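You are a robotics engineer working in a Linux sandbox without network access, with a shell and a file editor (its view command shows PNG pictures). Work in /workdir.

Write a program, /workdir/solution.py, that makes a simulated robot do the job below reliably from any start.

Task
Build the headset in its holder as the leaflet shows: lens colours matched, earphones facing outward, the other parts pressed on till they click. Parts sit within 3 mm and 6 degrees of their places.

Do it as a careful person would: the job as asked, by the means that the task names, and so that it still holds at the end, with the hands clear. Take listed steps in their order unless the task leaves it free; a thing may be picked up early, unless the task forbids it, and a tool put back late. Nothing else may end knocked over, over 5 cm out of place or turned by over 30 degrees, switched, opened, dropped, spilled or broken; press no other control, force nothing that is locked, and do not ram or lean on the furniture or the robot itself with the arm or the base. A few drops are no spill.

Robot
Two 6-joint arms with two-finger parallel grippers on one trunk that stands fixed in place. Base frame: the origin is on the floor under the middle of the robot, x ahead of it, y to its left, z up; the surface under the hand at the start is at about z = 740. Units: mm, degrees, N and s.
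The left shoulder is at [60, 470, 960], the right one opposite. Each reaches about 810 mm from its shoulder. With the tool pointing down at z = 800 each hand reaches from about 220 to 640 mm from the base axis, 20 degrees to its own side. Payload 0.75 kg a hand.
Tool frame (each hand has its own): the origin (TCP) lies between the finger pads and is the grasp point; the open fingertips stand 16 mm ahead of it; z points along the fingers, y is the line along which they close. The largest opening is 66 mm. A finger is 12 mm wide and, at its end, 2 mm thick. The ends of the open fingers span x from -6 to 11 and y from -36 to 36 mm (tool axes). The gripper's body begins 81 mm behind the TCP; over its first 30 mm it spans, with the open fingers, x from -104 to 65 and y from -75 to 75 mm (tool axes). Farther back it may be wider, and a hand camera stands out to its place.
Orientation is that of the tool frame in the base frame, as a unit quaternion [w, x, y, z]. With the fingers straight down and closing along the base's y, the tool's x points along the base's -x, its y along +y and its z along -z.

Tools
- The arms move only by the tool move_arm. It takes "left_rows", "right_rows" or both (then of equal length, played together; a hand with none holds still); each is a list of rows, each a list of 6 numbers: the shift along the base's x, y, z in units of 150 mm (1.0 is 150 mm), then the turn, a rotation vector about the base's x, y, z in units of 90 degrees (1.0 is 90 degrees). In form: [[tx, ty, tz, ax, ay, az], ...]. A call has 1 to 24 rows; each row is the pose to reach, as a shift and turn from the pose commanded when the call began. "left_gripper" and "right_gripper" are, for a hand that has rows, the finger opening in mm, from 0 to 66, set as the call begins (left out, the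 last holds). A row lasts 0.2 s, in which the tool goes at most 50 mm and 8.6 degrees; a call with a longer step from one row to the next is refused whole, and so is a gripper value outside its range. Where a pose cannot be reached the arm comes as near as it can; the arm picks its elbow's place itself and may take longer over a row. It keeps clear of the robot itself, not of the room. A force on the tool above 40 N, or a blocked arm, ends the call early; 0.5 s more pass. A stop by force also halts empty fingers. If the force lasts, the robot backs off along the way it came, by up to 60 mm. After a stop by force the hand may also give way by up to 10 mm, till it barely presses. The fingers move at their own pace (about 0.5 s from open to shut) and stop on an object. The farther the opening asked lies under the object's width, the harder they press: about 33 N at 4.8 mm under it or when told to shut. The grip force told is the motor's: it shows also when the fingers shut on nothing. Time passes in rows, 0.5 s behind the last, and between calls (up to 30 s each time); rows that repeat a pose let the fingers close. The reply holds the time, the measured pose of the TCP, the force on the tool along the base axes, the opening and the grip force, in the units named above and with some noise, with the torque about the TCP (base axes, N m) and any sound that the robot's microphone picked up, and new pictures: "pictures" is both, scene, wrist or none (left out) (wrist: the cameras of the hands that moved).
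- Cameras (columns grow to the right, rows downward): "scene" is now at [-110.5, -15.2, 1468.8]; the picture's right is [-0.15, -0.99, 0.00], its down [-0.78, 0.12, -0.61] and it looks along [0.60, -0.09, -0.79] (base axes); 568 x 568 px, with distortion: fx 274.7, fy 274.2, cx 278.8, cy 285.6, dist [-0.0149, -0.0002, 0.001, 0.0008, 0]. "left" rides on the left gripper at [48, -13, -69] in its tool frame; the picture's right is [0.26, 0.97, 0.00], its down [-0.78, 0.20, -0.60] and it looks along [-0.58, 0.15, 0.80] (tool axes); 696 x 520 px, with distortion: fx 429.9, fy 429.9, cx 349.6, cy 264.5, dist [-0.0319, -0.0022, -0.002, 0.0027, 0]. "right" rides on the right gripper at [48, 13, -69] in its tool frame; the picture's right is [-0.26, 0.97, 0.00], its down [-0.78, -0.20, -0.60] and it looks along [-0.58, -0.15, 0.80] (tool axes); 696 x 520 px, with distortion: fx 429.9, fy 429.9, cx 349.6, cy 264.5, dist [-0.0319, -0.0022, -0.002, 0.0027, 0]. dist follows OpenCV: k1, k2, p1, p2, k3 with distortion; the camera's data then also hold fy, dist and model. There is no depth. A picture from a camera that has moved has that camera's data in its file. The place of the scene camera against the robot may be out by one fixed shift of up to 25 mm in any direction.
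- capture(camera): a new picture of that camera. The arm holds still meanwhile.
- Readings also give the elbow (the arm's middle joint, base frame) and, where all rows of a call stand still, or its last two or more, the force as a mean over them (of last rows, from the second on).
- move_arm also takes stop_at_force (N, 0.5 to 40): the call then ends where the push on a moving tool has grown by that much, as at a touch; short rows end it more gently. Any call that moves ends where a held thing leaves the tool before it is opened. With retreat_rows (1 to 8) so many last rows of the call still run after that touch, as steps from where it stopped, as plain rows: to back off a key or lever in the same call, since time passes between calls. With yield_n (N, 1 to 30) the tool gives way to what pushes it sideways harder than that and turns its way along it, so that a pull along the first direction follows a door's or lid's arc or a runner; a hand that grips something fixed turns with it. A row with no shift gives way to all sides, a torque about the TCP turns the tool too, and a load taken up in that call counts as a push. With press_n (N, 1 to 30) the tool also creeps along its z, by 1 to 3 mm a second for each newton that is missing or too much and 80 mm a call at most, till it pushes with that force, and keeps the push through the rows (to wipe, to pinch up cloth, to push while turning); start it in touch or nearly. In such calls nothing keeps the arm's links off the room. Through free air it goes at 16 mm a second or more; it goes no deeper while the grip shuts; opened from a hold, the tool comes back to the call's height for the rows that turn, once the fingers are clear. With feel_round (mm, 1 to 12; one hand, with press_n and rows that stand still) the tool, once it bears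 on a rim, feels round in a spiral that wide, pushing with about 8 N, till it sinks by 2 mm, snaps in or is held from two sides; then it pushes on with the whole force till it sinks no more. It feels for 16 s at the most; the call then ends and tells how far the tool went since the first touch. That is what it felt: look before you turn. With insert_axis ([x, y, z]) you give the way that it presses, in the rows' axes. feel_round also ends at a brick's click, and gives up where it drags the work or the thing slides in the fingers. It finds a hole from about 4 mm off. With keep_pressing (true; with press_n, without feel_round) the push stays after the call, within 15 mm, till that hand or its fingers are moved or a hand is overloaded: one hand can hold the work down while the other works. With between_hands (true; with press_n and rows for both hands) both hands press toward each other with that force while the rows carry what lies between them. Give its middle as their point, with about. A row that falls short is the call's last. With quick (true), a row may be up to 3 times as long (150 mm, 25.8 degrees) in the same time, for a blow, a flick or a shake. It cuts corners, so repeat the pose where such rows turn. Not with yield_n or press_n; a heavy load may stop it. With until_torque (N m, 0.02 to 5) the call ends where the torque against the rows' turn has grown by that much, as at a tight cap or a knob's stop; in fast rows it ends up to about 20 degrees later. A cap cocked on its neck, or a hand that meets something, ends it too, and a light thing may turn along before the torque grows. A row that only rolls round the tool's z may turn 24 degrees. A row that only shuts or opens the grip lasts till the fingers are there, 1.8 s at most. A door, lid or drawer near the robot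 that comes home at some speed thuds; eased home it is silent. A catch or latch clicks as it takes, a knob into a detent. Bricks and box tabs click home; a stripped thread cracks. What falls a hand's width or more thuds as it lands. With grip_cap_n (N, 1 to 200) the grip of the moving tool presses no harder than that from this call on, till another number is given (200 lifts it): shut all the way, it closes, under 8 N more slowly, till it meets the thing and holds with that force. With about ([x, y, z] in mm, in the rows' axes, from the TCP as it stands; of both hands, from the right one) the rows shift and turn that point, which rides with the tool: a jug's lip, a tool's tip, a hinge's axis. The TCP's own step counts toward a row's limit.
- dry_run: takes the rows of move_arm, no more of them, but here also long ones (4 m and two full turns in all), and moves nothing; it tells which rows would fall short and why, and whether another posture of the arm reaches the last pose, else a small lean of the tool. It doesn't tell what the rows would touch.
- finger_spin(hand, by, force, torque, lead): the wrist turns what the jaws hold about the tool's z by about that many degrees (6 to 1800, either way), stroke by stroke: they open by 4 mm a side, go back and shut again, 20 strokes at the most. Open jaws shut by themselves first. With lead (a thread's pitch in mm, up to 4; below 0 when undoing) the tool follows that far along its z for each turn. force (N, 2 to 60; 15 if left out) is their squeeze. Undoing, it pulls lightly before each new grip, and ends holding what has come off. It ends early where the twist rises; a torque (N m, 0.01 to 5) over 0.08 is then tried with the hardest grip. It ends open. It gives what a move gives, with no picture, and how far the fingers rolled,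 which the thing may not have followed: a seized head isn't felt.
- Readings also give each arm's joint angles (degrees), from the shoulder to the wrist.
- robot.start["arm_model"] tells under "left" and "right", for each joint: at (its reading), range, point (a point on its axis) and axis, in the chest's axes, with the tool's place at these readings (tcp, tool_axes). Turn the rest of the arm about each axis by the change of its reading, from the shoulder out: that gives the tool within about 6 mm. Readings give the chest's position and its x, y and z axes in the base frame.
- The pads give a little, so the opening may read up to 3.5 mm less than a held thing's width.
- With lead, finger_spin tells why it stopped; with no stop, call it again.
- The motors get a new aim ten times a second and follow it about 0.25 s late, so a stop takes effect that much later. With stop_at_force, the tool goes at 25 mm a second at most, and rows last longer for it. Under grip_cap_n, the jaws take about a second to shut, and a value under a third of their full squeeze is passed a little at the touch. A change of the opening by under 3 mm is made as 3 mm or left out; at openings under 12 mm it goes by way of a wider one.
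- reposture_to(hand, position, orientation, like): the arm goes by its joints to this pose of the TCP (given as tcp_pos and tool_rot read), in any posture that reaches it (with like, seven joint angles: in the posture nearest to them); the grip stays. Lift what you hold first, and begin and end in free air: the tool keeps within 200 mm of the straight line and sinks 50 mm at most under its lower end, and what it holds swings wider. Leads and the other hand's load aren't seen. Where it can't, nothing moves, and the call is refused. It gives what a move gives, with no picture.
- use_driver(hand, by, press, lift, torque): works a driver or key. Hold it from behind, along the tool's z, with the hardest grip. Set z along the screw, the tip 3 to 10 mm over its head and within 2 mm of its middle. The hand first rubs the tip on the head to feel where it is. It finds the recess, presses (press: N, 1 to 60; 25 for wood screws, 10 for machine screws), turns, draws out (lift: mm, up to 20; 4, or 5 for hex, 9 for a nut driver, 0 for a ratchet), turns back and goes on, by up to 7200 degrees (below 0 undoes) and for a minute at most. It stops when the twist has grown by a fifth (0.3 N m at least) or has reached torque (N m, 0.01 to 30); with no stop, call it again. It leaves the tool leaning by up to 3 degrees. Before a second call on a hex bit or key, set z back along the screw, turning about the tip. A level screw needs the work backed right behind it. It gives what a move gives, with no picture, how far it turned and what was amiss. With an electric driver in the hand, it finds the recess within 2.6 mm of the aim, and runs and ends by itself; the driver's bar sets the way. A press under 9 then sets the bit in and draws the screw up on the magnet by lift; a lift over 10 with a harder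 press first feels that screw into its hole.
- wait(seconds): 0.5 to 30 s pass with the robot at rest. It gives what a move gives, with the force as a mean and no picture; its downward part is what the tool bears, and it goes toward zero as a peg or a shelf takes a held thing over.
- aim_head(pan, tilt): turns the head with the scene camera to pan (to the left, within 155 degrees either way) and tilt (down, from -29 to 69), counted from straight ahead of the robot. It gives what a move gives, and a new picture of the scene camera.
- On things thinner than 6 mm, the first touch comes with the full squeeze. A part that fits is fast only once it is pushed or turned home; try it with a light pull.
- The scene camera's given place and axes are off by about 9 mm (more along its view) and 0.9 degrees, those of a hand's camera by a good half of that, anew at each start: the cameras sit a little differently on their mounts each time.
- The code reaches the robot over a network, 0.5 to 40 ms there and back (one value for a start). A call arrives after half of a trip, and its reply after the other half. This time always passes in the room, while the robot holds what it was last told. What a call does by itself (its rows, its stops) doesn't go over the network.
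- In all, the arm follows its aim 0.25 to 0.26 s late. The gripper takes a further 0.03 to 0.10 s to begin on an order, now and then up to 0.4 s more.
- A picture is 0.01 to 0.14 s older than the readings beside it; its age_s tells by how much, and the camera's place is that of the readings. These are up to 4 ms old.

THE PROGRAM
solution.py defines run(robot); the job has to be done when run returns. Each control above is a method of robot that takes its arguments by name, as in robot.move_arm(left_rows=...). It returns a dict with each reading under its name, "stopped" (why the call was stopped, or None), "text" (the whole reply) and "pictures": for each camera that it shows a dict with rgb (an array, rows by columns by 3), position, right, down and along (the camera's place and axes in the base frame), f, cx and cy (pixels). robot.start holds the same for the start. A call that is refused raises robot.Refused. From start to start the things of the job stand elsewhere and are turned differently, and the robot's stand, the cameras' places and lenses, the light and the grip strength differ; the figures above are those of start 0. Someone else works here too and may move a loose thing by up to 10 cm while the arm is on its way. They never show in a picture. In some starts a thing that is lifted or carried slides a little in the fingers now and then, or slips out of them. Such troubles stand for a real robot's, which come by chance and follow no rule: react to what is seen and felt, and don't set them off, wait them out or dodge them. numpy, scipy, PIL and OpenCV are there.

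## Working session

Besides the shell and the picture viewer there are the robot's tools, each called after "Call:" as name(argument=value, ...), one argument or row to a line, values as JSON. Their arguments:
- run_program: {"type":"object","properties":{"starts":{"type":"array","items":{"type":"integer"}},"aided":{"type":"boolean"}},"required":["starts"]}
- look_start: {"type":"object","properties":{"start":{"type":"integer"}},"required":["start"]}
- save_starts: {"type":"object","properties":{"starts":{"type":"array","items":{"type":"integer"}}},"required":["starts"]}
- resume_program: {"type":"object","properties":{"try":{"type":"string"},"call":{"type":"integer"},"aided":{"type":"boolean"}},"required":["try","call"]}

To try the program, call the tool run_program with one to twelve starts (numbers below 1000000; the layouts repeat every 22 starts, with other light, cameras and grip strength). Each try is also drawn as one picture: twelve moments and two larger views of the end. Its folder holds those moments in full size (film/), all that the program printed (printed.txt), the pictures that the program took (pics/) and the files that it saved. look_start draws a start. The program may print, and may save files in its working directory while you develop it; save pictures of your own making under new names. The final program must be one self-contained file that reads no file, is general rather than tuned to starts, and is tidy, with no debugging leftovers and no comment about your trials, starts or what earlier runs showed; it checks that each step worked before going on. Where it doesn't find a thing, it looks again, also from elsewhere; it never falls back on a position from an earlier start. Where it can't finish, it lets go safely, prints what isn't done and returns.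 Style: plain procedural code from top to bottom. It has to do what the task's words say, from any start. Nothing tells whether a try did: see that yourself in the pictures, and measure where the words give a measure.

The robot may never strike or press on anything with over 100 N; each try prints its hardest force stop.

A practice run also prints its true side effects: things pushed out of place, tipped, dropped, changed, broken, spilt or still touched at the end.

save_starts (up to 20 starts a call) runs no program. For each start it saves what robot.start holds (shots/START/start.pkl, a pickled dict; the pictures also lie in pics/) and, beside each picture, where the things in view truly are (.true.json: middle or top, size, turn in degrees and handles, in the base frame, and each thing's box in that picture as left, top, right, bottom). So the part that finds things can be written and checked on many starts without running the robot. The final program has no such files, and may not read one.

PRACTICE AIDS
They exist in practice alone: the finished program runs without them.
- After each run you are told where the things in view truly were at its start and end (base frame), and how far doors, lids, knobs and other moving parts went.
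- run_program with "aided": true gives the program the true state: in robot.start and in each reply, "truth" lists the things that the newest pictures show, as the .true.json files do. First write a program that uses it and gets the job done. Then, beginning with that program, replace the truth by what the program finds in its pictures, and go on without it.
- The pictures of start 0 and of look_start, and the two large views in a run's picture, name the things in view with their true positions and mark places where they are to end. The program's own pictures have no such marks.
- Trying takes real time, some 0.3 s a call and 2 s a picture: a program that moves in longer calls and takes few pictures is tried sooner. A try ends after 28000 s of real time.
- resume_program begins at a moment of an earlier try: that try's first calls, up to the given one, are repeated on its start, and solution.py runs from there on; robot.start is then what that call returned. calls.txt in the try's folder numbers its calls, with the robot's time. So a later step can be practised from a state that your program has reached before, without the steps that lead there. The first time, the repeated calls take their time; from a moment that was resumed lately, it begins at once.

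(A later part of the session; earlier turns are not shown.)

```bash
cd /workdir; cat src/2models.py src/4belief.py
```

```text
# ---------------------------------------------------------------- the things (mm, origin under the middle)

TABLE = 740.0
WHITE, GREY, DARK, BLACK = (205, 203, 197), (112, 110, 110), (50, 48, 47), (36, 34, 33)
BLUE, ORANGE, TEAL, FINGER_BLACK = (45, 75, 135), (205, 95, 22), (55, 85, 110), (11, 11, 11)
X, Y, Z = np.eye(3)
SLOTS = {"left strap arm": -80, "right strap arm": -20}


def body_model():
    solids = [(WHITE, rounded(51, 98.1, 12, (0, 8), (0, 43.6), (0.45, 44.65), (1.5, 45.1))),
              (DARK, rounded(45.1, 73, 6.3, (0, 44), (0, 47.6))),
              (WHITE, slab(48.6, 77.2, 45.1, 52.3), slab(46.5, 74.5, 45.1, 52.3)),
              ((80, 80, 82), slab(9.1, 13.15, 47.6, 53.3, x=-34), slab(7.5, 11.5, 47.6, 53.3, x=-34))]
    for side, colour in ((1, BLUE), (-1, ORANGE)):
        solids.append((colour, *(drum((r, 47.6), (r, 54.35), y=32 * side) + 3 * X for r in (23.9, 21.5))))
        solids.append((WHITE, slab(15.25, 6.3, 45.1, 65.1, y=87.1 * side), slab(12.5, 3.5, 45.1, 65.1, y=87.1 * side)))
    return shape(*solids)


def holder_model():
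    slots = [(TEAL, slab(7.9, 16.7, 3.3, 20.9, x, -178), slab(3.5, 12.5, 3.3, 20.9, x, -178)) for x in SLOTS.values()]
    return shape((TEAL, slab(62, 109, 0, 22.2), slab(51.8, 99.1, 0, 22.2)), (TEAL, slab(62.85, 109.9, 0, 7.1)),
                 (TEAL, slab(50, 22, 0, 3.3, -50, -178)), *slots)


def barrel_model(colour):
    return shape((BLACK, drum((20.9, 0), (20.9, 20))), (colour, drum((21, 7.8), (21, 17.2))),
                 (DARK, drum((18.15, 20), (18.15, 25.3))), ((32, 37, 50), drum((14.6, 24.3), (14.6, 25.4))))


def ring_model(colour):
    return shape((colour, drum((23.07, 0), (23.07, 10.1)), drum((19.3, 0), (19.3, 10.1))))


def cushion_model(squash=np.eye(4)):
    walls = [(73.8, 5.9, 0, 40), (5.9, 45.9, -67.9, 0), (5.9, 45.9, 67.9, 0), (25.8, 5.9, -48, -40), (25.8, 5.9, 48, -40)]
    pads = [rounded(a, b, 5, (1, 24.8), (0, 27.8), (0, 32.6), (1.3, 35.5), (4.2, 36.8)) + [x, y, 0] for a, b, x, y in walls]
    return shape(*[(BLACK, apply(squash, slab(a, b, 0, 24.8, x, y))) for a, b, x, y in walls], *[((62, 61, 62), apply(squash, pad)) for pad in pads])


def band_model():
    def arc(wide, high, half, angles):
        return np.array([(wide * np.cos(t), y, 19.8 + high * np.sin(t)) for t in np.radians(angles) for y in (-half, half)])

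    whole, pad = np.linspace(0, 180, 25), np.linspace(30.5, 149.5, 9)
    return shape(*[(WHITE, slab(6.3, 15.1, 0, 20.7, x), slab(3.5, 12.5, 0, 16, x)) for x in (-87.1, 87.1)],
                 (WHITE, arc(92, 46.1, 14.75, whole), arc(84.3, 39, 14.75, whole)),
                 *[((58, 56, 56), np.vstack([arc(84.3, 39, 19.2, pad[k:k + 2]), arc(76.2, 29.7, 19.2, pad[k:k + 2])])) for k in range(8)],
                 (WHITE, rounded(39, 22.5, 4, (3.9, 58), (2, 58.5), (0.5, 60), (0, 62), (0, 73.8), (0.5, 75.8), (2, 77.3), (3.9, 77.8))), (GREY, drum((4.9, 77.8), (4.9, 85.8), sides=12)))


def finger_solids():
    wedge = np.array([(x, y, 15.4) for x in (-0.46, 9.53) for y in (-0.34, 0.93)] + [(x, y, -38.8) for x in (-19.6, 20.6) for y in (4.8, 24)])
    knuckle = [(18.8 + 9.4 * np.cos(t), -49.4 + 9.4 * np.sin(t)) for t in np.radians(np.arange(-30, 130, 15))]
    return wedge, np.array([(x, 1.13 - 0.0954 * z + y, z) for x, z in knuckle + [(-15.8, -28), (-24, -50), (-18, -70), (8.3, -70)] for y in (0, 18.65)])


BODY, HOLDER = body_model(), holder_model()
TABLE_TOP = shape((WOOD, box(-245, 450, -600, 360, -20, -3)))
LEAFLET_LEAN = turn("y", 30)
LEAFLET = shape(((215, 212, 196), apply(LEAFLET_LEAN, box(0, 4, -210, 210, 2, 306))))
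NOSE = shape((GREY, slab(10.85, 6.6, 0, 11.2)), (GREY, np.vstack([slab(10.85, 6.6, 11.2, 11.3), slab(5.55, 6.15, 23.4, 23.5)])))
STRAP = shape(((170, 168, 165), rounded(2.95, 11.9, 1.4, (0, 0), (0, 126.5), (0.4, 127.5), (1.3, 127.9))), (GREY, slab(5.8, 14.85, 46, 48.85)))
EARPHONE = shape((BLACK, slab(6.15, 15.05, 0, 35.5), slab(3.6, 12.6, 0, 35.5)),
                 (BLACK, rounded(18, 16.9, 9.35, (0, 6.15), (0, 15.5), (2, 17.5))[:, ::-1] + 17.9 * Z))
DIAL = shape((GREY, drum((16.95, 0), (16.95, 11.75), (16.75, 12.5), (16.2, 13.05), (15.45, 13.25))))
FINGER = finger_solids()
PALM = shape((FINGER_BLACK, box(-22, 28, -75, 75, -111, -72)), (FINGER_BLACK, box(28, 65, -32, 32, -111, -58)),
             (FINGER_BLACK, box(-104, -22, -23, 23, -135, -92)), (FINGER_BLACK, box(-30, 30, -30, 30, -225, -111)))
FOREARM_MODEL = shape((FINGER_BLACK, box(-30, 30, -35, 35, -300, 25)))
PAD = np.array([4.5, 0, 12.4])


def grasps(*pinches):
    """Tool poses in a part's frame, with widths and costs, from (point, closing axis, width, cost) pinches."""
    poses, rest = [], []
    for point, axis, width, cost in pinches:
        ahead = np.cross(axis, X if abs(axis[2]) > 0.9 else Z)
        for y in (axis, -axis):
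            for angle in np.arange(0, 360, 7.5):
                poses.append(pose(point, np.c_[np.cross(y, ahead), y, ahead]) @ turn("y", angle) @ pose(-PAD))
                rest.append((width, cost))
    return np.array(poses), *np.array(rest).T


def round_grasps(width, *heights):
    return grasps(*[(z * Z, turn("z", a)[:3, 0], width, cost) for z, cost in heights for a in range(0, 180, 15)])


def standing(model, T):
    """A pose turned as T, in which a model's lowest point is at height zero."""
    return pose(-(model["points"] @ T[2, :3]).min() * Z, T[:3, :3])


def part(model, goal, turns, held_by, depth, mouth, rests, press):
    """goal: its pose on the body; turns: in how many turns it fits there; depth: how far it goes in;
    mouth: the half sizes of its joint along the body's x and y, below zero where it goes over a peg;
    rests: the ways it can lie on the table, the usual one first, each with the risk of setting it down so; press: where to push it home."""
    flat = [(turn("z", 360 * k / turns) @ held_by[0]).reshape(-1, 16) for k in range(turns)]
    return {"model": model, "goal": goal, "round": turns > 2, "twins": cKDTree(flat[0]).query(flat)[1],
            "grasps": held_by[0], "widths": held_by[1], "costs": held_by[2], "depth": depth,
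            "mouth": np.array(mouth, float), "press": np.array(press, float),
            "rests": [(standing(model, rest), risk) for rest, risk in rests]}


def parts_list():
    """The parts in the leaflet's order."""
    upright, on_side, upside_down, quarter, never = np.eye(4), turn("x", 90), turn("x", 180), turn("z", 90), np.inf
    parts = {"nose guard": part(
        NOSE, pose([-34, 0, 48]) @ quarter, 2,
        grasps((13 * Z, Y, 14, 0), *[((0, y, z), X, 22, 0.5) for y in (-1.5, 1.5) for z in (8, 12)],
               *[((0, y, 12), Z, 24, 1.5) for y in (-1.5, 1.5)]),
        6, (7, 11), [(on_side, 2), (upright, 2), (turn("y", 90), never), (turn("y", 113), never)], [(0, 0, 24)])}
    colours = (("blue", BLUE, 32), ("orange", ORANGE, -32))
    for name, colour, y in colours:
        parts[f"{name} lens barrel"] = part(barrel_model(colour), pose([3, y, 48]), 24, round_grasps(42, (15, 0)),
                                            7, (21, 21), [(upright, 2), (on_side, 8), (upside_down, never)], [(0, 0, 26)])
    for name, colour, y in colours:
        parts[f"{name} lens ring"] = part(ring_model(colour), pose([3, y, 68]), 24, round_grasps(46, (5.5, 0), (7.5, 0.2)),
                                          6, (-18.5, -18.5), [(upright, 2)], [(21, 0, 11)])
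    parts["face cushion"] = part(
        cushion_model(), pose([0, 0, 48]) @ turn("z", -90), 1,
        grasps(*[((x, 40, 24), Y, 12, abs(x) / 60) for x in (-30, 0, 30)], *[((x, y, 24), X, 12, 1) for x in (-68, 68) for y in (-12, 12)],
               *[((x, -40, 24), Y, 12, 1.5) for x in (-40, 40)]),
        5, (46, 74), [(upright, 2), (upside_down, never)], [(-68, 0, 38), (68, 0, 38)])
    sides = (("left", 1), ("right", -1))
    for name, side in sides:
        parts[f"{name} strap arm"] = part(
            STRAP, pose([0, 87 * side, 48]) @ quarter, 2,
            grasps(*[(z * Z, axis, width, z / 150 + cost) for z in (70, 90) for axis, width, cost in ((X, 6, 0), (Y, 24, 0.3))]),
            18, (12, 3), [(turn("y", 92.2), 3), (turn("y", 86.3), never)], [(0, 0, 128)])
    for name, side in sides:
        parts[f"{name} earphone"] = part(
            EARPHONE, pose([0, 87 * side, 97.5]) @ turn("z", 90 * side), 1,
            grasps(((6, 0, 20), X, 24, 0), ((10, 0, 20), Y, 34, 0.3)),
            78.5, (-12, -3), [(upright, 2), (turn("y", 90), 4), (turn("y", -90), 4), (on_side, 4), (turn("x", -90), 4)], [])
    parts["head band"] = part(
        band_model(), pose([0, 0, 160]) @ quarter, 2,
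        grasps(*[((0, y, 63.5), Z, 28.5, 0) for y in (-12, 12)], (66 * Z, Y, 45, 0),
               *[((x, y, 12), X, 12.6, 2) for x in (-87, 87) for y in (-3, 3)]),
        16, (-12, -90), [(turn("x", 83), 2), (upright, 2)], [(16, 0, 78)])
    parts["strap dial"] = part(DIAL, pose([0, 0, 238]), 24, round_grasps(34, (6.5, 0), (8.5, 0.2)), 8, (-5, -5), [(upright, 2)], [(0, 0, 14)])
    return parts


PARTS = parts_list()
CLICKING = [name for name, p in PARTS.items() if len(p["press"])]
SMALL = [name for name, p in PARTS.items() if np.ptp(p["model"]["points"], axis=0).max() < 40]
MODELS = {"body": BODY, "holder": HOLDER, "leaflet": LEAFLET, **{name: p["model"] for name, p in PARTS.items()}}
# ---------------------------------------------------------------- what is believed: one Kalman filter over all poses

FRAMES = [hand + kind for hand in HANDS for kind in (" base", "", " camera")] + ["scene camera", *MODELS]
SLOT = {name: slice(6 * i, 6 * i + 6) for i, name in enumerate(FRAMES + [hand + " joints" for hand in HANDS])}
STATES = 6 * len(SLOT)
DRIFT = np.array([0.5] * 3 + [0.1] * 3)
BELIEF = {}
ARM = {}


def believe(name, parent, T, spread):
    """Starts a frame anew: its pose in its parent, and the doubt about it (mm and degrees)."""
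    BELIEF["parent"][name], BELIEF["pose"][name] = parent, T
    BELIEF["cov"][SLOT[name]] = BELIEF["cov"][:, SLOT[name]] = 0
    doubt(name, spread)


def doubt(name, spread, pivot=None):
    """Adds doubt about a frame: shifts along its parent's axes, and turns about its origin or a pivot."""
    slopes = np.diag(np.array(spread, float))
    if pivot is not None:
        slopes = carried(slopes, pose(pivot), BELIEF["pose"][name])
    BELIEF["cov"][SLOT[name], SLOT[name]] += slopes @ slopes.T


def forget(name):
    BELIEF["parent"].pop(name, None)


def known():
    return [name for name in MODELS if name in BELIEF["parent"]]


def loose_parts():
    return [name for name in known() if name in PARTS and BELIEF["parent"][name] is None]


def carried(slopes, source, target):
    """Slopes of a frame's nudge, turned into those of another frame that rides with it."""
    return np.vstack([slopes[:3] + np.radians(np.cross(slopes[3:].T, target[:3, 3] - source[:3, 3])).T, slopes[3:]])


def turned(T, slopes):
    return np.vstack([T[:3, :3] @ slopes[:3], T[:3, :3] @ slopes[3:]])


def frame(name):
    """A frame's pose in the room, and the slopes of its nudge with the filter's states."""
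    if name is None:
        return np.eye(4), np.zeros((6, STATES))
    above, slopes = frame(BELIEF["parent"][name])
    if name in HANDS:
        q, base = ARM[name]["q"] + BELIEF["joints"][name], above
        above = base @ links(name, q)[6]
        slopes = carried(slopes, base, above)
        slopes[:, SLOT[name + " joints"]] = turned(base, joint_slopes(name, q))
    T = above @ BELIEF["pose"][name]
    slopes = carried(slopes, above, T)
    slopes[:, SLOT[name]] = turned(above, np.eye(6))
    return T, slopes


def where(name):
    return frame(name)[0]


def relative(name, other):
    """The pose of one frame in another, and its slopes."""
    (T, slopes), (O, others) = frame(name), frame(other)
    return inv(O) @ T, turned(inv(O), slopes - carried(others, O, T))


def attach(name, parent, spread):
    """Lets a thing ride with another frame from now on."""
    change = np.eye(STATES)
    BELIEF["pose"][name], change[SLOT[name]] = relative(name, parent)
    BELIEF["parent"][name], BELIEF["cov"] = parent, change @ BELIEF["cov"] @ change.T
    doubt(name, spread)


def moved_by(hand, travel):
    """What the arm's model leaves unexplained changes slowly along the hand's way."""
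    kept, slot = np.exp(-travel / 300), SLOT[hand]
    BELIEF["pose"][hand] = nudged(np.eye(4), kept * between(np.eye(4), BELIEF["pose"][hand]))
    BELIEF["cov"][slot] *= kept
    BELIEF["cov"][:, slot] *= kept
    doubt(hand, DRIFT * np.sqrt(1.02 - kept ** 2))


def shift_belief(start, step):
    BELIEF["pose"] = {name: nudged(T, step[SLOT[name]]) for name, T in start["pose"].items()}
    BELIEF["joints"] = {hand: q + step[SLOT[hand + " joints"]] for hand, q in start["joints"].items()}


def weigh(cov, slopes, weight, misses):
    """The filter's step and new covariance after some measurements."""
    cov = np.linalg.solve(np.eye(STATES) + cov @ (slopes.T * weight) @ slopes, cov)
    return cov @ (slopes.T @ (weight * misses)), (cov + cov.T) / 2


def constrain(name, other, wanted, spread):
    """Takes in that a frame has a certain pose in another, within some spread."""
    T, slopes = relative(name, other)
    step, BELIEF["cov"] = weigh(BELIEF["cov"], slopes, 1 / np.square(spread, dtype=float), between(T, wanted))
    shift_belief(BELIEF, step)


def begin_belief(start):
    BELIEF.update(parent={}, pose={}, joints={}, cov=np.zeros((STATES, STATES)))
    for hand in HANDS:
        q = told_angles(start, hand)
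        ARM[hand] = {"q": q, "width": start[f"{hand}_gripper_width"], "aim": read_pose(hand, q - sag(hand, q)), "bias": np.zeros(6)}
        BELIEF["joints"][hand] = np.zeros(6)
        doubt(hand + " joints", [1, 1, 1, 2, 2, 2])
        believe(hand + " base", None, pose(SHOULDER[hand]), [4, 4, 4, 0.3, 0.3, 0.3])
        believe(hand, hand + " base", np.eye(4), DRIFT)
        believe(hand + " camera", hand, inv(told_pose(start, hand)) @ prepare(start["pictures"][hand])["told"], [5, 5, 5, 0.5, 0.5, 0.5])


def tool_at(hand, q):
    """Where the tool truly is when the joints read so."""
    return BELIEF["pose"][hand + " base"] @ links(hand, q + BELIEF["joints"][hand])[6] @ BELIEF["pose"][hand]


def reading_for(hand, T):
    """What the joints read when the tool truly has this pose."""
    return angles_for(hand, inv(BELIEF["pose"][hand + " base"]) @ T @ inv(BELIEF["pose"][hand])) - BELIEF["joints"][hand]


# ---------------------------------------------------------------- measuring in pictures


@functools.lru_cache(maxsize=64)
def fingers_model(width):
    return shape(*[(FINGER_BLACK, points * [1, side, 1] + side * width / 2 * Y) for side in (1, -1) for points in FINGER])


def arm_solids(hand):
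    """The fingers, the palm and the forearm, each with its pose."""
    forearm = where(hand + " base") @ links(hand, ARM[hand]["q"] + BELIEF["joints"][hand])[3]
    return [(fingers_model(round(ARM[hand]["width"], 1)), where(hand)), (PALM, where(hand)), (FOREARM_MODEL, forearm)]


def scene_of(camera):
    """Names of all that may show in a camera's picture, and their models with poses in the camera."""
    to_camera = inv(where(camera))
    members = [("table", TABLE_TOP, pose(where("body")[:3, 3] if known() else 0))] + [(name, MODELS[name], where(name)) for name in known()]
    for hand in HANDS:
        members += [(hand, *solid) for solid in arm_solids(hand)[:1 if camera == hand + " camera" else 3]]
    return [m[0] for m in members], [(model, to_camera @ T) for _, model, T in members], to_camera[:3, 2]


def outline_slopes(view, camera, names):
    """The outline points of the named things, and the slopes of their places with the filter's states."""
    members, scene, up = scene_of(camera)
    edges = outline(view, scene, up, [members.index(name) for name in names])
    slopes, owned = np.zeros((len(edges["owner"]), STATES)), {}
    for name in names:
        owned[name] = own = edges["owner"] == members.index(name)
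        T, moves = relative(name, camera)
        slopes[own] = pixel_slopes(view, T, edges["points"][own], edges["normal"][own]) @ moves
    return edges, slopes, owned


def unsure(slopes, cov):
    """How many pixels an outline may be off."""
    return np.sqrt(((slopes @ cov) * slopes).sum() / max(len(slopes), 1))


def best_draw(view, edges, slopes, cov):
    """The shifts of an outline's points for the best of many poses drawn from the belief."""
    spread = unsure(slopes, cov)
    shifts, alike = edge_matches(view, edges, int(min(3.5 * spread, 80)))
    values, vectors = np.linalg.eigh(slopes @ cov @ slopes.T)
    draws = np.random.default_rng(0).normal(size=(3000, 6))
    predicted = 1.2 * draws * np.sqrt(np.abs(values[-6:])) @ vectors[:, -6:].T
    score = (alike ** 3 * np.exp(-0.5 * ((shifts - predicted[..., None]) / (1 + spread / 6)) ** 2)).max(2).mean(1)
    return predicted[np.argmax(score - 0.002 * (draws ** 2).sum(1))]


def without_swell(rows, weight, edges, owned):
    """Measurements of outlines, less what it would explain if a small part were drawn a little too wide or narrow all round."""
    for own in (own for name, own in owned.items() if own.any() and name in SMALL):
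        outward = np.sign(((edges["pixels"][own] - edges["pixels"][own].mean(0)) * edges["normal"][own]).sum(1))
        total = weight[own].sum() + 1e-9
        rows[own] -= (1 - (1 + 0.7 ** 2 * total) ** -0.5) * np.outer(outward, outward * weight[own] @ rows[own] / total)
    return rows


def fit_picture(view, camera, names):
    """Pulls the belief onto the edges in a picture; tells for each thing in view which share of its outline fits."""
    start, step, rough = dict(BELIEF), np.zeros(STATES), BELIEF["cov"]
    edges, slopes, owned = outline_slopes(view, camera, names)
    names = sorted((name for name in names if owned[name].sum() >= 12), key=lambda name: -owned[name].sum())
    if not names:
        return {}
    for name, sliding in itertools.product(names, (True, False)):
        own = owned[name]
        spread, mine = unsure(slopes[own], rough), {key: value[own] for key, value in edges.items()}
        if spread < 4 or own.sum() < 12 or sliding and name in HANDS:
            continue
        if sliding:
            asked = mine["normal"] @ best_shift(view, mine, min(4 * spread, 90), 2 + (spread > 12))[0]
        else:
            asked = best_draw(view, mine, slopes[own], rough)
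        change, rough = weigh(rough, slopes[own], np.full(own.sum(), (0.15 if sliding else 0.4) / own.sum()), asked)
        step += change
        shift_belief(start, step)
        edges, slopes, owned = outline_slopes(view, camera, names)
    widest = max(unsure(slopes[own], rough) for own in owned.values())
    for reach in (20, 12, 6, 3)[int(widest < 3) + int(widest < 1):]:
        if len(slopes) < 12:
            return dict.fromkeys(names, 0.0)
        shifts, alike = edge_matches(view, edges, reach)
        drawn = slopes @ step
        share = sum(own / (1 + own.sum() / 60) for own in owned.values())
        for spread in np.maximum(reach / np.array([2, 3, 4]), 1):
            asked, trust = pull(shifts, alike, slopes @ step - drawn, spread)
            weight = trust * share / (0.3 + 0.4 * spread) ** 2
            rows = without_swell(np.c_[slopes, asked + drawn], weight, edges, owned)
            step, BELIEF["cov"] = weigh(start["cov"], rows[:, :-1], weight, rows[:, -1])
        shift_belief(start, step)
        if reach > 3:
            edges, slopes, owned = outline_slopes(view, camera, names)
    return {name: float(trust[own].sum() / max(own.sum(), 12)) for name, own in owned.items()}


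def observe(view, camera, names):
    """Takes in a picture, leaving out the things that don't fit it; tells how well each thing in view fits."""
    before, failed = copy.deepcopy(BELIEF), {}
    while True:
        fits = fit_picture(view, camera, [name for name in names if name not in failed]) if len(failed) < len(names) else {}
        bad = {name: fit for name, fit in fits.items() if fit < min(FITS, min(fits.values()) + 0.1)}
        if not bad:
            return {**fits, **failed}
        failed.update(bad)
        BELIEF.update(copy.deepcopy(before))


FITS = 0.42
```

```bash
cd /workdir; cat src/6plan.py src/7move.py
```

```text
# ---------------------------------------------------------------- room to move

ROOMY = 12.0
ROBOT_PLATE = shape((DARK, box(-200, 185, -620, 620, 600, 840)))
LOWEST = np.array([-100, -60, 29, -165, 14, -168])
HIGHEST = np.array([100, 68, 165, 165, 121, 168])
EASE, AT_LIMIT = np.array([10, 8, 42, 40, 18, 15]), np.array([1, 1, 2.5, 1, 1.5, 1])


def other(hand):
    return HANDS[1 - HANDS.index(hand)]


def held_by(hand):
    return next((name for name in PARTS if BELIEF["parent"].get(name) == hand), None)


def shut_hand():
    """Points on the shut hand: x, y, z, the room that each needs, and to which side it moves as the fingers open."""
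    points = []
    for back in (0, 3, 7, 12, 18, 25, 33, 43, 54, 65, 78):
        low, high = max(-0.5 - 0.353 * back, -23), 9.5 + 0.205 * back + 7 * (back > 50)
        for y in {0.095 * back + 0.9, min(0.9 + 0.425 * back, 18.3 + 0.095 * back)}:
            points += [(x, side * y, 15.4 - back, 0.05 * back, side) for x in np.linspace(low, high, 3 + back // 18) for side in (1, -1)]
    points += [(x, y, z, 12, 0) for x in (-16, 3, 22) for y in np.linspace(-69, 69, 9) for z in (-86, -105)]
    points += [(x, y, z, 17, 0) for x, z in ((54, -76), (45, -100), (-40, -112), (-65, -118), (-93, -107), (-95, -122)) for y in (-13, 13)]
    return np.array(points + [(0, 0, z, 42, 0) for z in (-135, -165, -200)])


SHUT_HAND = shut_hand()


def hand_points(width):
    return SHUT_HAND[:, :4] + np.multiply.outer(np.minimum(width, 66) / 2, np.outer(SHUT_HAND[:, 4], [0, 1, 0, 0]))


def skin(model, radius):
    """Points along a model's edges, with the room that they need."""
    points = np.vstack([np.linspace(a, b, 2 + int(norm(b - a) / 10)) for a, b, _, _ in model["edges"]])
    points = points[np.unique((points / 6).round(), axis=0, return_index=True)[1]]
    return np.c_[points, np.full(len(points), radius)]


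def placed(T, points):
    """Points with radii, brought to many poses."""
    moved = points[..., :3] @ np.swapaxes(T[..., :3, :3], -1, -2) + T[..., None, :3, 3]
    return np.concatenate([moved, np.broadcast_to(points[..., 3:], moved.shape[:-1] + (1,))], -1)


def arm_points(hand, T, points):
    """The given points of the hand at many tool poses, and points along the forearm."""
    q = np.radians(angles_for(hand, pose(-SHOULDER[hand]) @ T) * MIRROR[hand] + [0, ELBOW_BEND, 0, 0, 0, 0])
    swing, upper = q[..., 0], q[..., 1]
    elbow = SHOULDER[hand] + UPPER_ARM * np.stack([np.cos(swing) * np.sin(upper), np.sin(swing) * np.sin(upper), np.cos(upper)], -1)
    forearm = np.linspace(T[..., :3, 3] - HAND_LENGTH * T[..., :3, 2], elbow, 7, axis=-2)
    return np.concatenate([placed(T, points), np.concatenate([forearm, np.full(forearm.shape[:-1] + (1,), 42)], -1)], -2)


def clearance(points, solids, floor=TABLE):
    """The least gap that each set of points leaves to the table and to some models; no more than ROOMY."""
    flat = points.reshape(-1, 4)
    gap = np.minimum(flat[:, 2] - floor - flat[:, 3], ROOMY)
    low, high = (flat[:, :3] - flat[:, 3:] - ROOMY).T.copy(), (flat[:, :3] + flat[:, 3:] + ROOMY).T.copy()
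    for model, T in solids:
        corners = apply(T, model["points"])
        near = np.flatnonzero(low[2] < corners[:, 2].max())
        for axis in (0, 1):
            near = near[(low[axis, near] < corners[:, axis].max()) & (high[axis, near] > corners[:, axis].min())]
        local = np.c_[apply(inv(T), flat[near, :3]), np.ones(len(near))]
        for solid in model["solids"] if len(near) else ():
            distance = (solid["planes"] @ local.T).max(0)
            if solid["hole"] is not None:
                distance = np.maximum(distance, -(solid["hole"] @ local.T).max(0))
            gap[near] = np.minimum(gap[near], distance - flat[near, 3])
    return gap.reshape(points.shape[:-1]).min(-1)


def obstacles(*but):
    return [(MODELS[name], where(name)) for name in known() if name not in but] + [(ROBOT_PLATE, np.eye(4))]


def strain(hand, T):
    """How awkward some tool poses are for an arm; infinite where it can't take them."""
    q = reading_for(hand, T)
    margin = np.minimum(q - LOWEST, HIGHEST - q)
    return np.where((margin > 0).all(-1), np.maximum(1 - margin / EASE, 0) ** 2 @ AT_LIMIT, np.inf)


def nearest_reading(hand, T):
    """Joint angles for a tool pose; beyond the arm's limits, the fingertips keep their place and the tool leans."""
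    q, weights = reading_for(hand, T), np.array([1, 1, 1, 0.3, 0.3, 0.3])
    free = (LOWEST - 2 < q) & (q < HIGHEST)
    for _ in range(0 if free.all() else 8):
        q = np.clip(q, LOWEST - 2, HIGHEST)
        slopes = joint_slopes(hand, q, apply(links(hand, q)[6], PAD))[:, free] * weights[:, None]
        q[free] += np.clip(np.linalg.lstsq(slopes, between(tool_at(hand, q) @ pose(PAD), T @ pose(PAD)) * weights, rcond=0.01)[0], -8, 8)
    return np.clip(q, LOWEST - 2, HIGHEST)


# ---------------------------------------------------------------- where to look from

SIGHT = pose(rot=turn("x", 9)[:3, :3])
VIEWS = np.array([turn("z", around) @ turn("y", 180 - slant) @ turn("z", roll)
                  for around in range(0, 360, 15) for slant in range(8, 90, 9) for roll in range(0, 360, 20)])


def viewpoint(hand, point, distance, slant, unlike=()):
    """A tool pose from which the hand's camera sees a point: about so far from straight down, and not along the directions in unlike."""
    ahead = VIEWS[:, :3, 2]
    T = pose(point) @ VIEWS @ pose(-distance * Z) @ inv(SIGHT) @ inv(BELIEF["pose"][hand + " camera"])
    cost = strain(hand, T) + ((np.degrees(np.arccos(-ahead[:, 2])) - slant) / 20) ** 2 + norm(reading_for(hand, T) - ARM[hand]["q"]) / 120
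    cost += sum(3 * np.maximum(np.abs(ahead @ direction) - 0.3, 0) ** 2 / 0.49 for direction in unlike)
    order = np.argsort(cost)[:np.isfinite(cost).sum()]
    solids = obstacles(held_by(hand)) + arm_solids(other(hand))
    for chosen in np.split(order, range(150, len(order), 150))[:6] if len(order) else ():
        free = clearance(arm_points(hand, T[chosen], hand_points(66) + [0, 0, 0, 22]), solids) > 5
        line = point - ahead[chosen, None] * np.linspace(30, distance, 20)[:, None]
        blocked = clearance(np.concatenate([line, np.full(line.shape[:2] + (1,), 0.0)], -1), solids) < 8
        if free.any():
            return T[chosen[free][np.argmin((cost[chosen] + 4 * blocked)[free])]]
    return None


# ---------------------------------------------------------------- how to take a part and where to bring it

OPEN_TO_TAKE, OPEN_TO_LEAVE, HOVER = 14.0, 8.0, 55.0


def backed_off(tools, distance):
    return tools @ pose(-distance * Z)


def ease(hand, name, poses, rise):
    """How awkward each grasp of a part is in some poses that differ only in place and heading, leaving other things aside."""
    part = PARTS[name]
    points = placed(poses[0] @ part["grasps"], hand_points(part["widths"]))
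    able = (points[..., 2] - points[..., 3]).min(1) > TABLE - 1
    tools = poses[:, None] @ part["grasps"][able]
    cost = np.full((len(poses), len(able)), np.inf)
    lean = np.degrees(np.arccos(np.clip(-tools[..., 2, 2], -1, 1)))
    nearby = np.maximum(strain(hand, pose(rise * Z) @ tools), strain(hand, backed_off(tools, HOVER / 2)))
    cost[:, able] = np.maximum(strain(hand, tools), nearby / 2) + np.minimum((lean / 50) ** 2, 2)
    return cost + part["costs"] / 2


def room(hand, name, T, solids, rise=HOVER, opening=OPEN_TO_TAKE):
    """The cost of each grasp of a part in one pose, with what little room some solids leave."""
    part = PARTS[name]
    cost = ease(hand, name, T[None], rise)[0]
    tight = np.zeros(len(cost))
    for back, wider in ((0, opening), (0, 0), (15, opening), (35, opening), (HOVER, opening)):
        able = np.flatnonzero(np.isfinite(cost + tight))
        points = arm_points(hand, backed_off(T @ part["grasps"][able], back), hand_points(part["widths"][able] + wider))
        gap = clearance(points, solids, TABLE - 3)
        if wider:
            gap = np.minimum(gap, clearance(points, [(MODELS[name], T)], 0) + 3)
        tight[able] = np.maximum(tight[able], np.where(gap > 1.5, (np.maximum(7 - gap, 0) / 3.5) ** 2, np.inf))
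    return cost + tight


def obstacles_by_then(name, *but):
    """What will be in the way when it is a part's turn."""
    earlier = list(PARTS)[:list(PARTS).index(name)]
    return obstacles(name, *earlier, *but) + [(MODELS[built], where("body") @ PARTS[built]["goal"]) for built in earlier]


def on_table(places, margin):
    """Whether places lie amid where the parts lay at first, or no more than some margin outside."""
    return (places[..., :2] @ BARE["planes"][:, :2].T + BARE["planes"][:, 2]).max(-1) < margin


def free_poses(name, rest, solids, yaws=range(0, 360, 15)):
    """Poses on the bare table, amid where the parts lay, in which a part may be set down; and how crowded it is there."""
    places = np.stack(np.meshgrid(np.arange(290, 640, 30), np.arange(-420, 400, 30), [TABLE]), -1).reshape(-1, 3)
    places = places[on_table(places, 0)]
    rest = pose(-middle(name, rest) * [1, 1, 0]) @ rest
    poses = np.array([pose(place) for place in places])[:, None] @ np.array([turn("z", yaw) @ rest for yaw in yaws])
    outline_points = placed(poses, MODELS[name]["points"][::1 + len(MODELS[name]["points"]) // 40] @ np.eye(3, 4))
    free = clearance(outline_points, solids, 0) > 11
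    crowded = sum(clearance(np.c_[places + 8 * Z, np.full(len(places), radius)][:, None], solids, 0) < 0 for radius in (30, 50, 75))
    return poses[free], np.broadcast_to(0.4 * crowded[:, None], free.shape)[free]


def next_move(name, early=False):
    """The first move of the easiest way to bring a part to its place, if need be with stops on the table (early: with one at least).
    Gives the way's cost, the hand, the grasp's index, and the frame and pose to leave the part in."""
    part, twins = PARTS[name], PARTS[name]["twins"]
    now, then = obstacles(name), obstacles_by_then(name)
    takes = np.array([room(hand, name, where(name), now) for hand in HANDS])
    for hand, index in (entry[1:] for entry in TRIED if entry[0] == name):
        takes[HANDS.index(hand)] += 1.5 * (np.abs(part["grasps"] - part["grasps"][index]).max((1, 2)) < 2)
    fits = 1.5 * np.array([room(hand, name, where("body") @ part["goal"], then, part["depth"] + 25, OPEN_TO_LEAVE) for hand in HANDS])
    poses, risks, costs = [part["goal"][None]], [[0]], [fits[None]]
    for rest, risk in part["rests"] if early or (takes + fits[:, twins].min(1)).min() > EASY else ():
        yaws = [0] if alike_all_round(name, rest) else range(0, 360, 15)
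        some, crowded = free_poses(name, rest, now + then, yaws) if np.isfinite(risk) else ((), ())
        if len(some):
            poses.append(some)
            risks.append(risk + crowded)
            costs.append(np.stack([ease(hand, name, some, HOVER) for hand in HANDS], 1))
    poses, risks, costs = np.concatenate(poses), np.concatenate(risks), np.concatenate(costs).astype(np.float32)
    checked = {0}
    while True:
        onward = np.r_[0, np.full(len(poses) - 1, np.inf)].astype(np.float32)
        for _ in range(3):
            holding = (costs + onward[:, None, None]).min(0)[:, twins].min(1)
            onward[1:] = risks[1:] + (costs[1:] + holding).min((1, 2))
        way, taking = [], takes
        while len(way) < 5 and (not way or way[-1][-1]):
            leaving = costs + np.r_[np.inf if early and not way else 0, onward[1:]].astype(np.float32)[:, None, None]
            total = taking[:, None] + leaving.min(0)[:, twins]
            h, k, index = np.unravel_index(total.argmin(), total.shape)
            way.append((total.min(), h, k, index, leaving[:, h, twins[k, index]].argmin()))
            taking = costs[way[-1][-1]]
        cost, h, k, index, stop = way[0]
        unchecked = {move[-1] for move in way} - checked
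        if not unchecked or not np.isfinite(cost):
            return cost, HANDS[h], index, None if stop else "body", poses[stop] @ turn("z", 360 * k / len(twins))
        for stop in unchecked:
            costs[stop] = [room(hand, name, poses[stop], now + then) for hand in HANDS]
            alike = norm(poses[:, :3, 3] - poses[stop, :3, 3]) < 10
            risks[alike] += 0.2 * (np.arange(len(poses)) != stop)[alike]
        checked |= unchecked


EASY = 6.0
BARE, TRIED = {}, []
# ---------------------------------------------------------------- moving and looking

FRICTION = np.array([0.3, 0.6, 0.35, 0.2, 0.15, 0.4])
SOFTNESS = np.array([0.65, 0.2, 0.2, 1.3, 0.75, 1.3])
LEARNING = np.array([0.4, 0.5, 0.4, 0.25, 0.25, 0.25])
PARKED = np.array([-5, -15, 100, 0, 90, 0.0])
HEARD = {"clicks": 0, "pops": 0}


class Trouble(Exception):
    """A step went wrong, in a way after which another try makes sense."""


def listen(reply):
    """Counts the parts that have clicked home and not popped out again."""
    sounds = reply.get("heard") or ""
    HEARD["pops"] += sounds.count("pop")
    HEARD["clicks"] += sounds.count("snap") - sounds.count("pop")
    return reply


def clicked(name):
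    return name in CLICKING[:max(HEARD["clicks"], 0)]


def take_in(reply):
    """Notes the readings of a reply."""
    listen(reply)
    for hand in HANDS:
        q = told_angles(reply, hand)
        travel = norm(between(read_pose(hand, q), read_pose(hand, ARM[hand]["q"])) * [1, 1, 1, 3, 3, 3])
        ARM[hand].update(q=q, width=reply[f"{hand}_gripper_width"], force=np.array(reply[f"{hand}_ft_force"]))
        if travel > 0.5:
            moved_by(hand, travel)
    return reply


def play(robot, hand, commands, width=None, **options):
    """Sends joint commands to an arm, one a row."""
    for sent in range(0, len(commands), 24):
        aims = [read_pose(hand, q) for q in commands[sent:sent + 24]]
        rows = [(between(ARM[hand]["aim"], aim) / [150, 150, 150, 90, 90, 90]).tolist() for aim in aims]
        grip = {} if width is None else {f"{hand}_gripper": float(width)}
        reply = take_in(robot.move_arm(**{f"{hand}_rows": rows}, **grip, **options))
        ARM[hand].update(aim=aims[-1], push=0.0)
        if reply["stopped"] or "short by" in reply["text"]:
            ARM[hand]["aim"] = told_pose(reply, hand)
            raise Trouble(f"the {hand} arm stopped: {reply['stopped'] or 'out of reach'}")
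    return reply


def commanded(hand):
    return angles_for(hand, pose(-SHOULDER[hand]) @ ARM[hand]["aim"])


def command_for(hand, q, heading):
    """The joint command that makes an arm come to rest at some angles, when its joints get there in certain directions."""
    return q - sag(hand, q) + ARM[hand]["bias"] + FRICTION * np.clip(heading / 0.12, -1, 1)


def steps_along(hand, stations, shift=46.0, angle=8.0):
    """Joint angles on straight lines between some stations, close enough for one row each."""
    steps = []
    for a, b in zip(stations, stations[1:]):
        fine = [read_pose(hand, q) for q in np.linspace(a, b, 9)]
        longest = max(max(norm(d[:3]) / shift, norm(d[3:]) / angle) for d in map(between, fine, fine[1:]))
        steps += list(np.linspace(a, b, 1 + int(np.ceil(8 * longest)))[1:])
    return steps


def travel(robot, hand, goal, width=None):
    """Brings an arm to some joint angles, by way of a raised shoulder where things are in the way."""
    start, held = ARM[hand]["q"], held_by(hand)
    points = hand_points(round(max(ARM[hand]["width"], width or 0)))
    if held:
        points = np.vstack([points, placed(BELIEF["pose"][held], skin(PARTS[held]["model"], 3))])
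    solids, ways = obstacles(held) + arm_solids(other(hand)), []
    for lifts in sorted(itertools.product((0, 10, 22, 40), repeat=2), key=sum):
        stations = [start, *(q - lift * np.eye(6)[1] for q, lift in zip((start, goal), lifts) if lift), goal]
        T = np.array([tool_at(hand, q) for q in [start] + steps_along(hand, stations, 14, 5)])
        from_ends = np.minimum(norm(T[:, :3, 3] - T[0, :3, 3]), norm(T[:, :3, 3] - T[-1, :3, 3]))
        swept = arm_points(hand, T, points)
        swept[..., 3] += np.minimum(from_ends / 4, 20)[:, None]
        gaps = clearance(swept, solids)
        ways.append((gaps.min() - min(gaps[0], gaps[-1], 5), stations))
        if ways[-1][0] >= -0.5:
            break
    gap, stations = max(ways, key=first)
    if gap < -18:
        raise Trouble(f"the {hand} arm has no free way")
    ARM[hand]["bias"] *= np.exp(-norm(goal - start) / 60)
    commands = steps_along(hand, [commanded(hand)] + [command_for(hand, b, b - a) for a, b in zip(stations, stations[1:])])
    play(robot, hand, commands + commands[-1:] or [commanded(hand)], width)


def glide(robot, hand, T, pace=15.0, width=None, free=True):
    """Moves a hand in a straight line; in free air, learns from how far it ends off."""
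    start = where(hand)
    way = between(start, T)
    count = 1 + int(max(norm(way[:3]) / pace, norm(way[3:]) / 6))
    path = [nearest_reading(hand, nudged(start, way * k / count)) for k in range(count + 1)]
    commands = [command_for(hand, b, (b - a) * count) for a, b in zip(path, path[1:])]
    reply = play(robot, hand, steps_along(hand, [commanded(hand)] + commands + commands[-1:]) + commands[-1:], width)
    if free:
        ARM[hand]["bias"] += LEARNING * np.clip(path[-1] - ARM[hand]["q"], -1, 1)
    return reply


def bear(robot, hand, tools, forces, point):
    """Leads a hand through some poses, one a row, while a point that rides with it pushes with some forces."""
    path, commands = [nearest_reading(hand, tool) for tool in tools], []
    for before, q, force in zip([ARM[hand]["q"], *path], path, forces):
        slopes = joint_slopes(hand, q, apply(links(hand, q)[6], point))
        sinking = np.linalg.solve(slopes, np.r_[0, 0, -1, 0, 0, 0])
        commands.append(command_for(hand, q, 4 * (q - before) + sinking) + SOFTNESS * np.degrees(slopes[:3].T @ force) / 1000)
    play(robot, hand, steps_along(hand, [commanded(hand)] + commands) + commands[-1:])
    ARM[hand]["push"] = -forces[-1][2]


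def settle(robot, hand, T, tolerance, tries=4):
    """Glides to a pose, and tries again until the fingertips are near enough."""
    for _ in range(tries):
        glide(robot, hand, T)
        if norm(apply(where(hand), PAD) - apply(T, PAD)) < tolerance:
            break


def park(robot, hand):
    if norm(ARM[hand]["q"] - PARKED) > 5:
        travel(robot, hand, PARKED)


def grip(robot, hand, width, **options):
    return play(robot, hand, [commanded(hand)], width, **options)


def snap(robot, hand):
    return prepare(listen(robot.capture(camera=hand))["pictures"][hand])


def in_sight():
    return [name for name in known() if name != "leaflet"]


def look(robot, hand):
    """Takes a picture with a hand's camera and takes in what it shows; gives the view and how well each thing in it fits."""
    view = snap(robot, hand)
    return view, observe(view, hand + " camera", in_sight())


def turn_to(robot, hand, point, distance, slant, unlike=()):
    """Moves a hand so that its camera sees a point; tells whether it could."""
    T = viewpoint(hand, np.array(point, float), distance, slant, unlike)
    if T is not None:
        travel(robot, hand, nearest_reading(hand, T))
    return T is not None
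```

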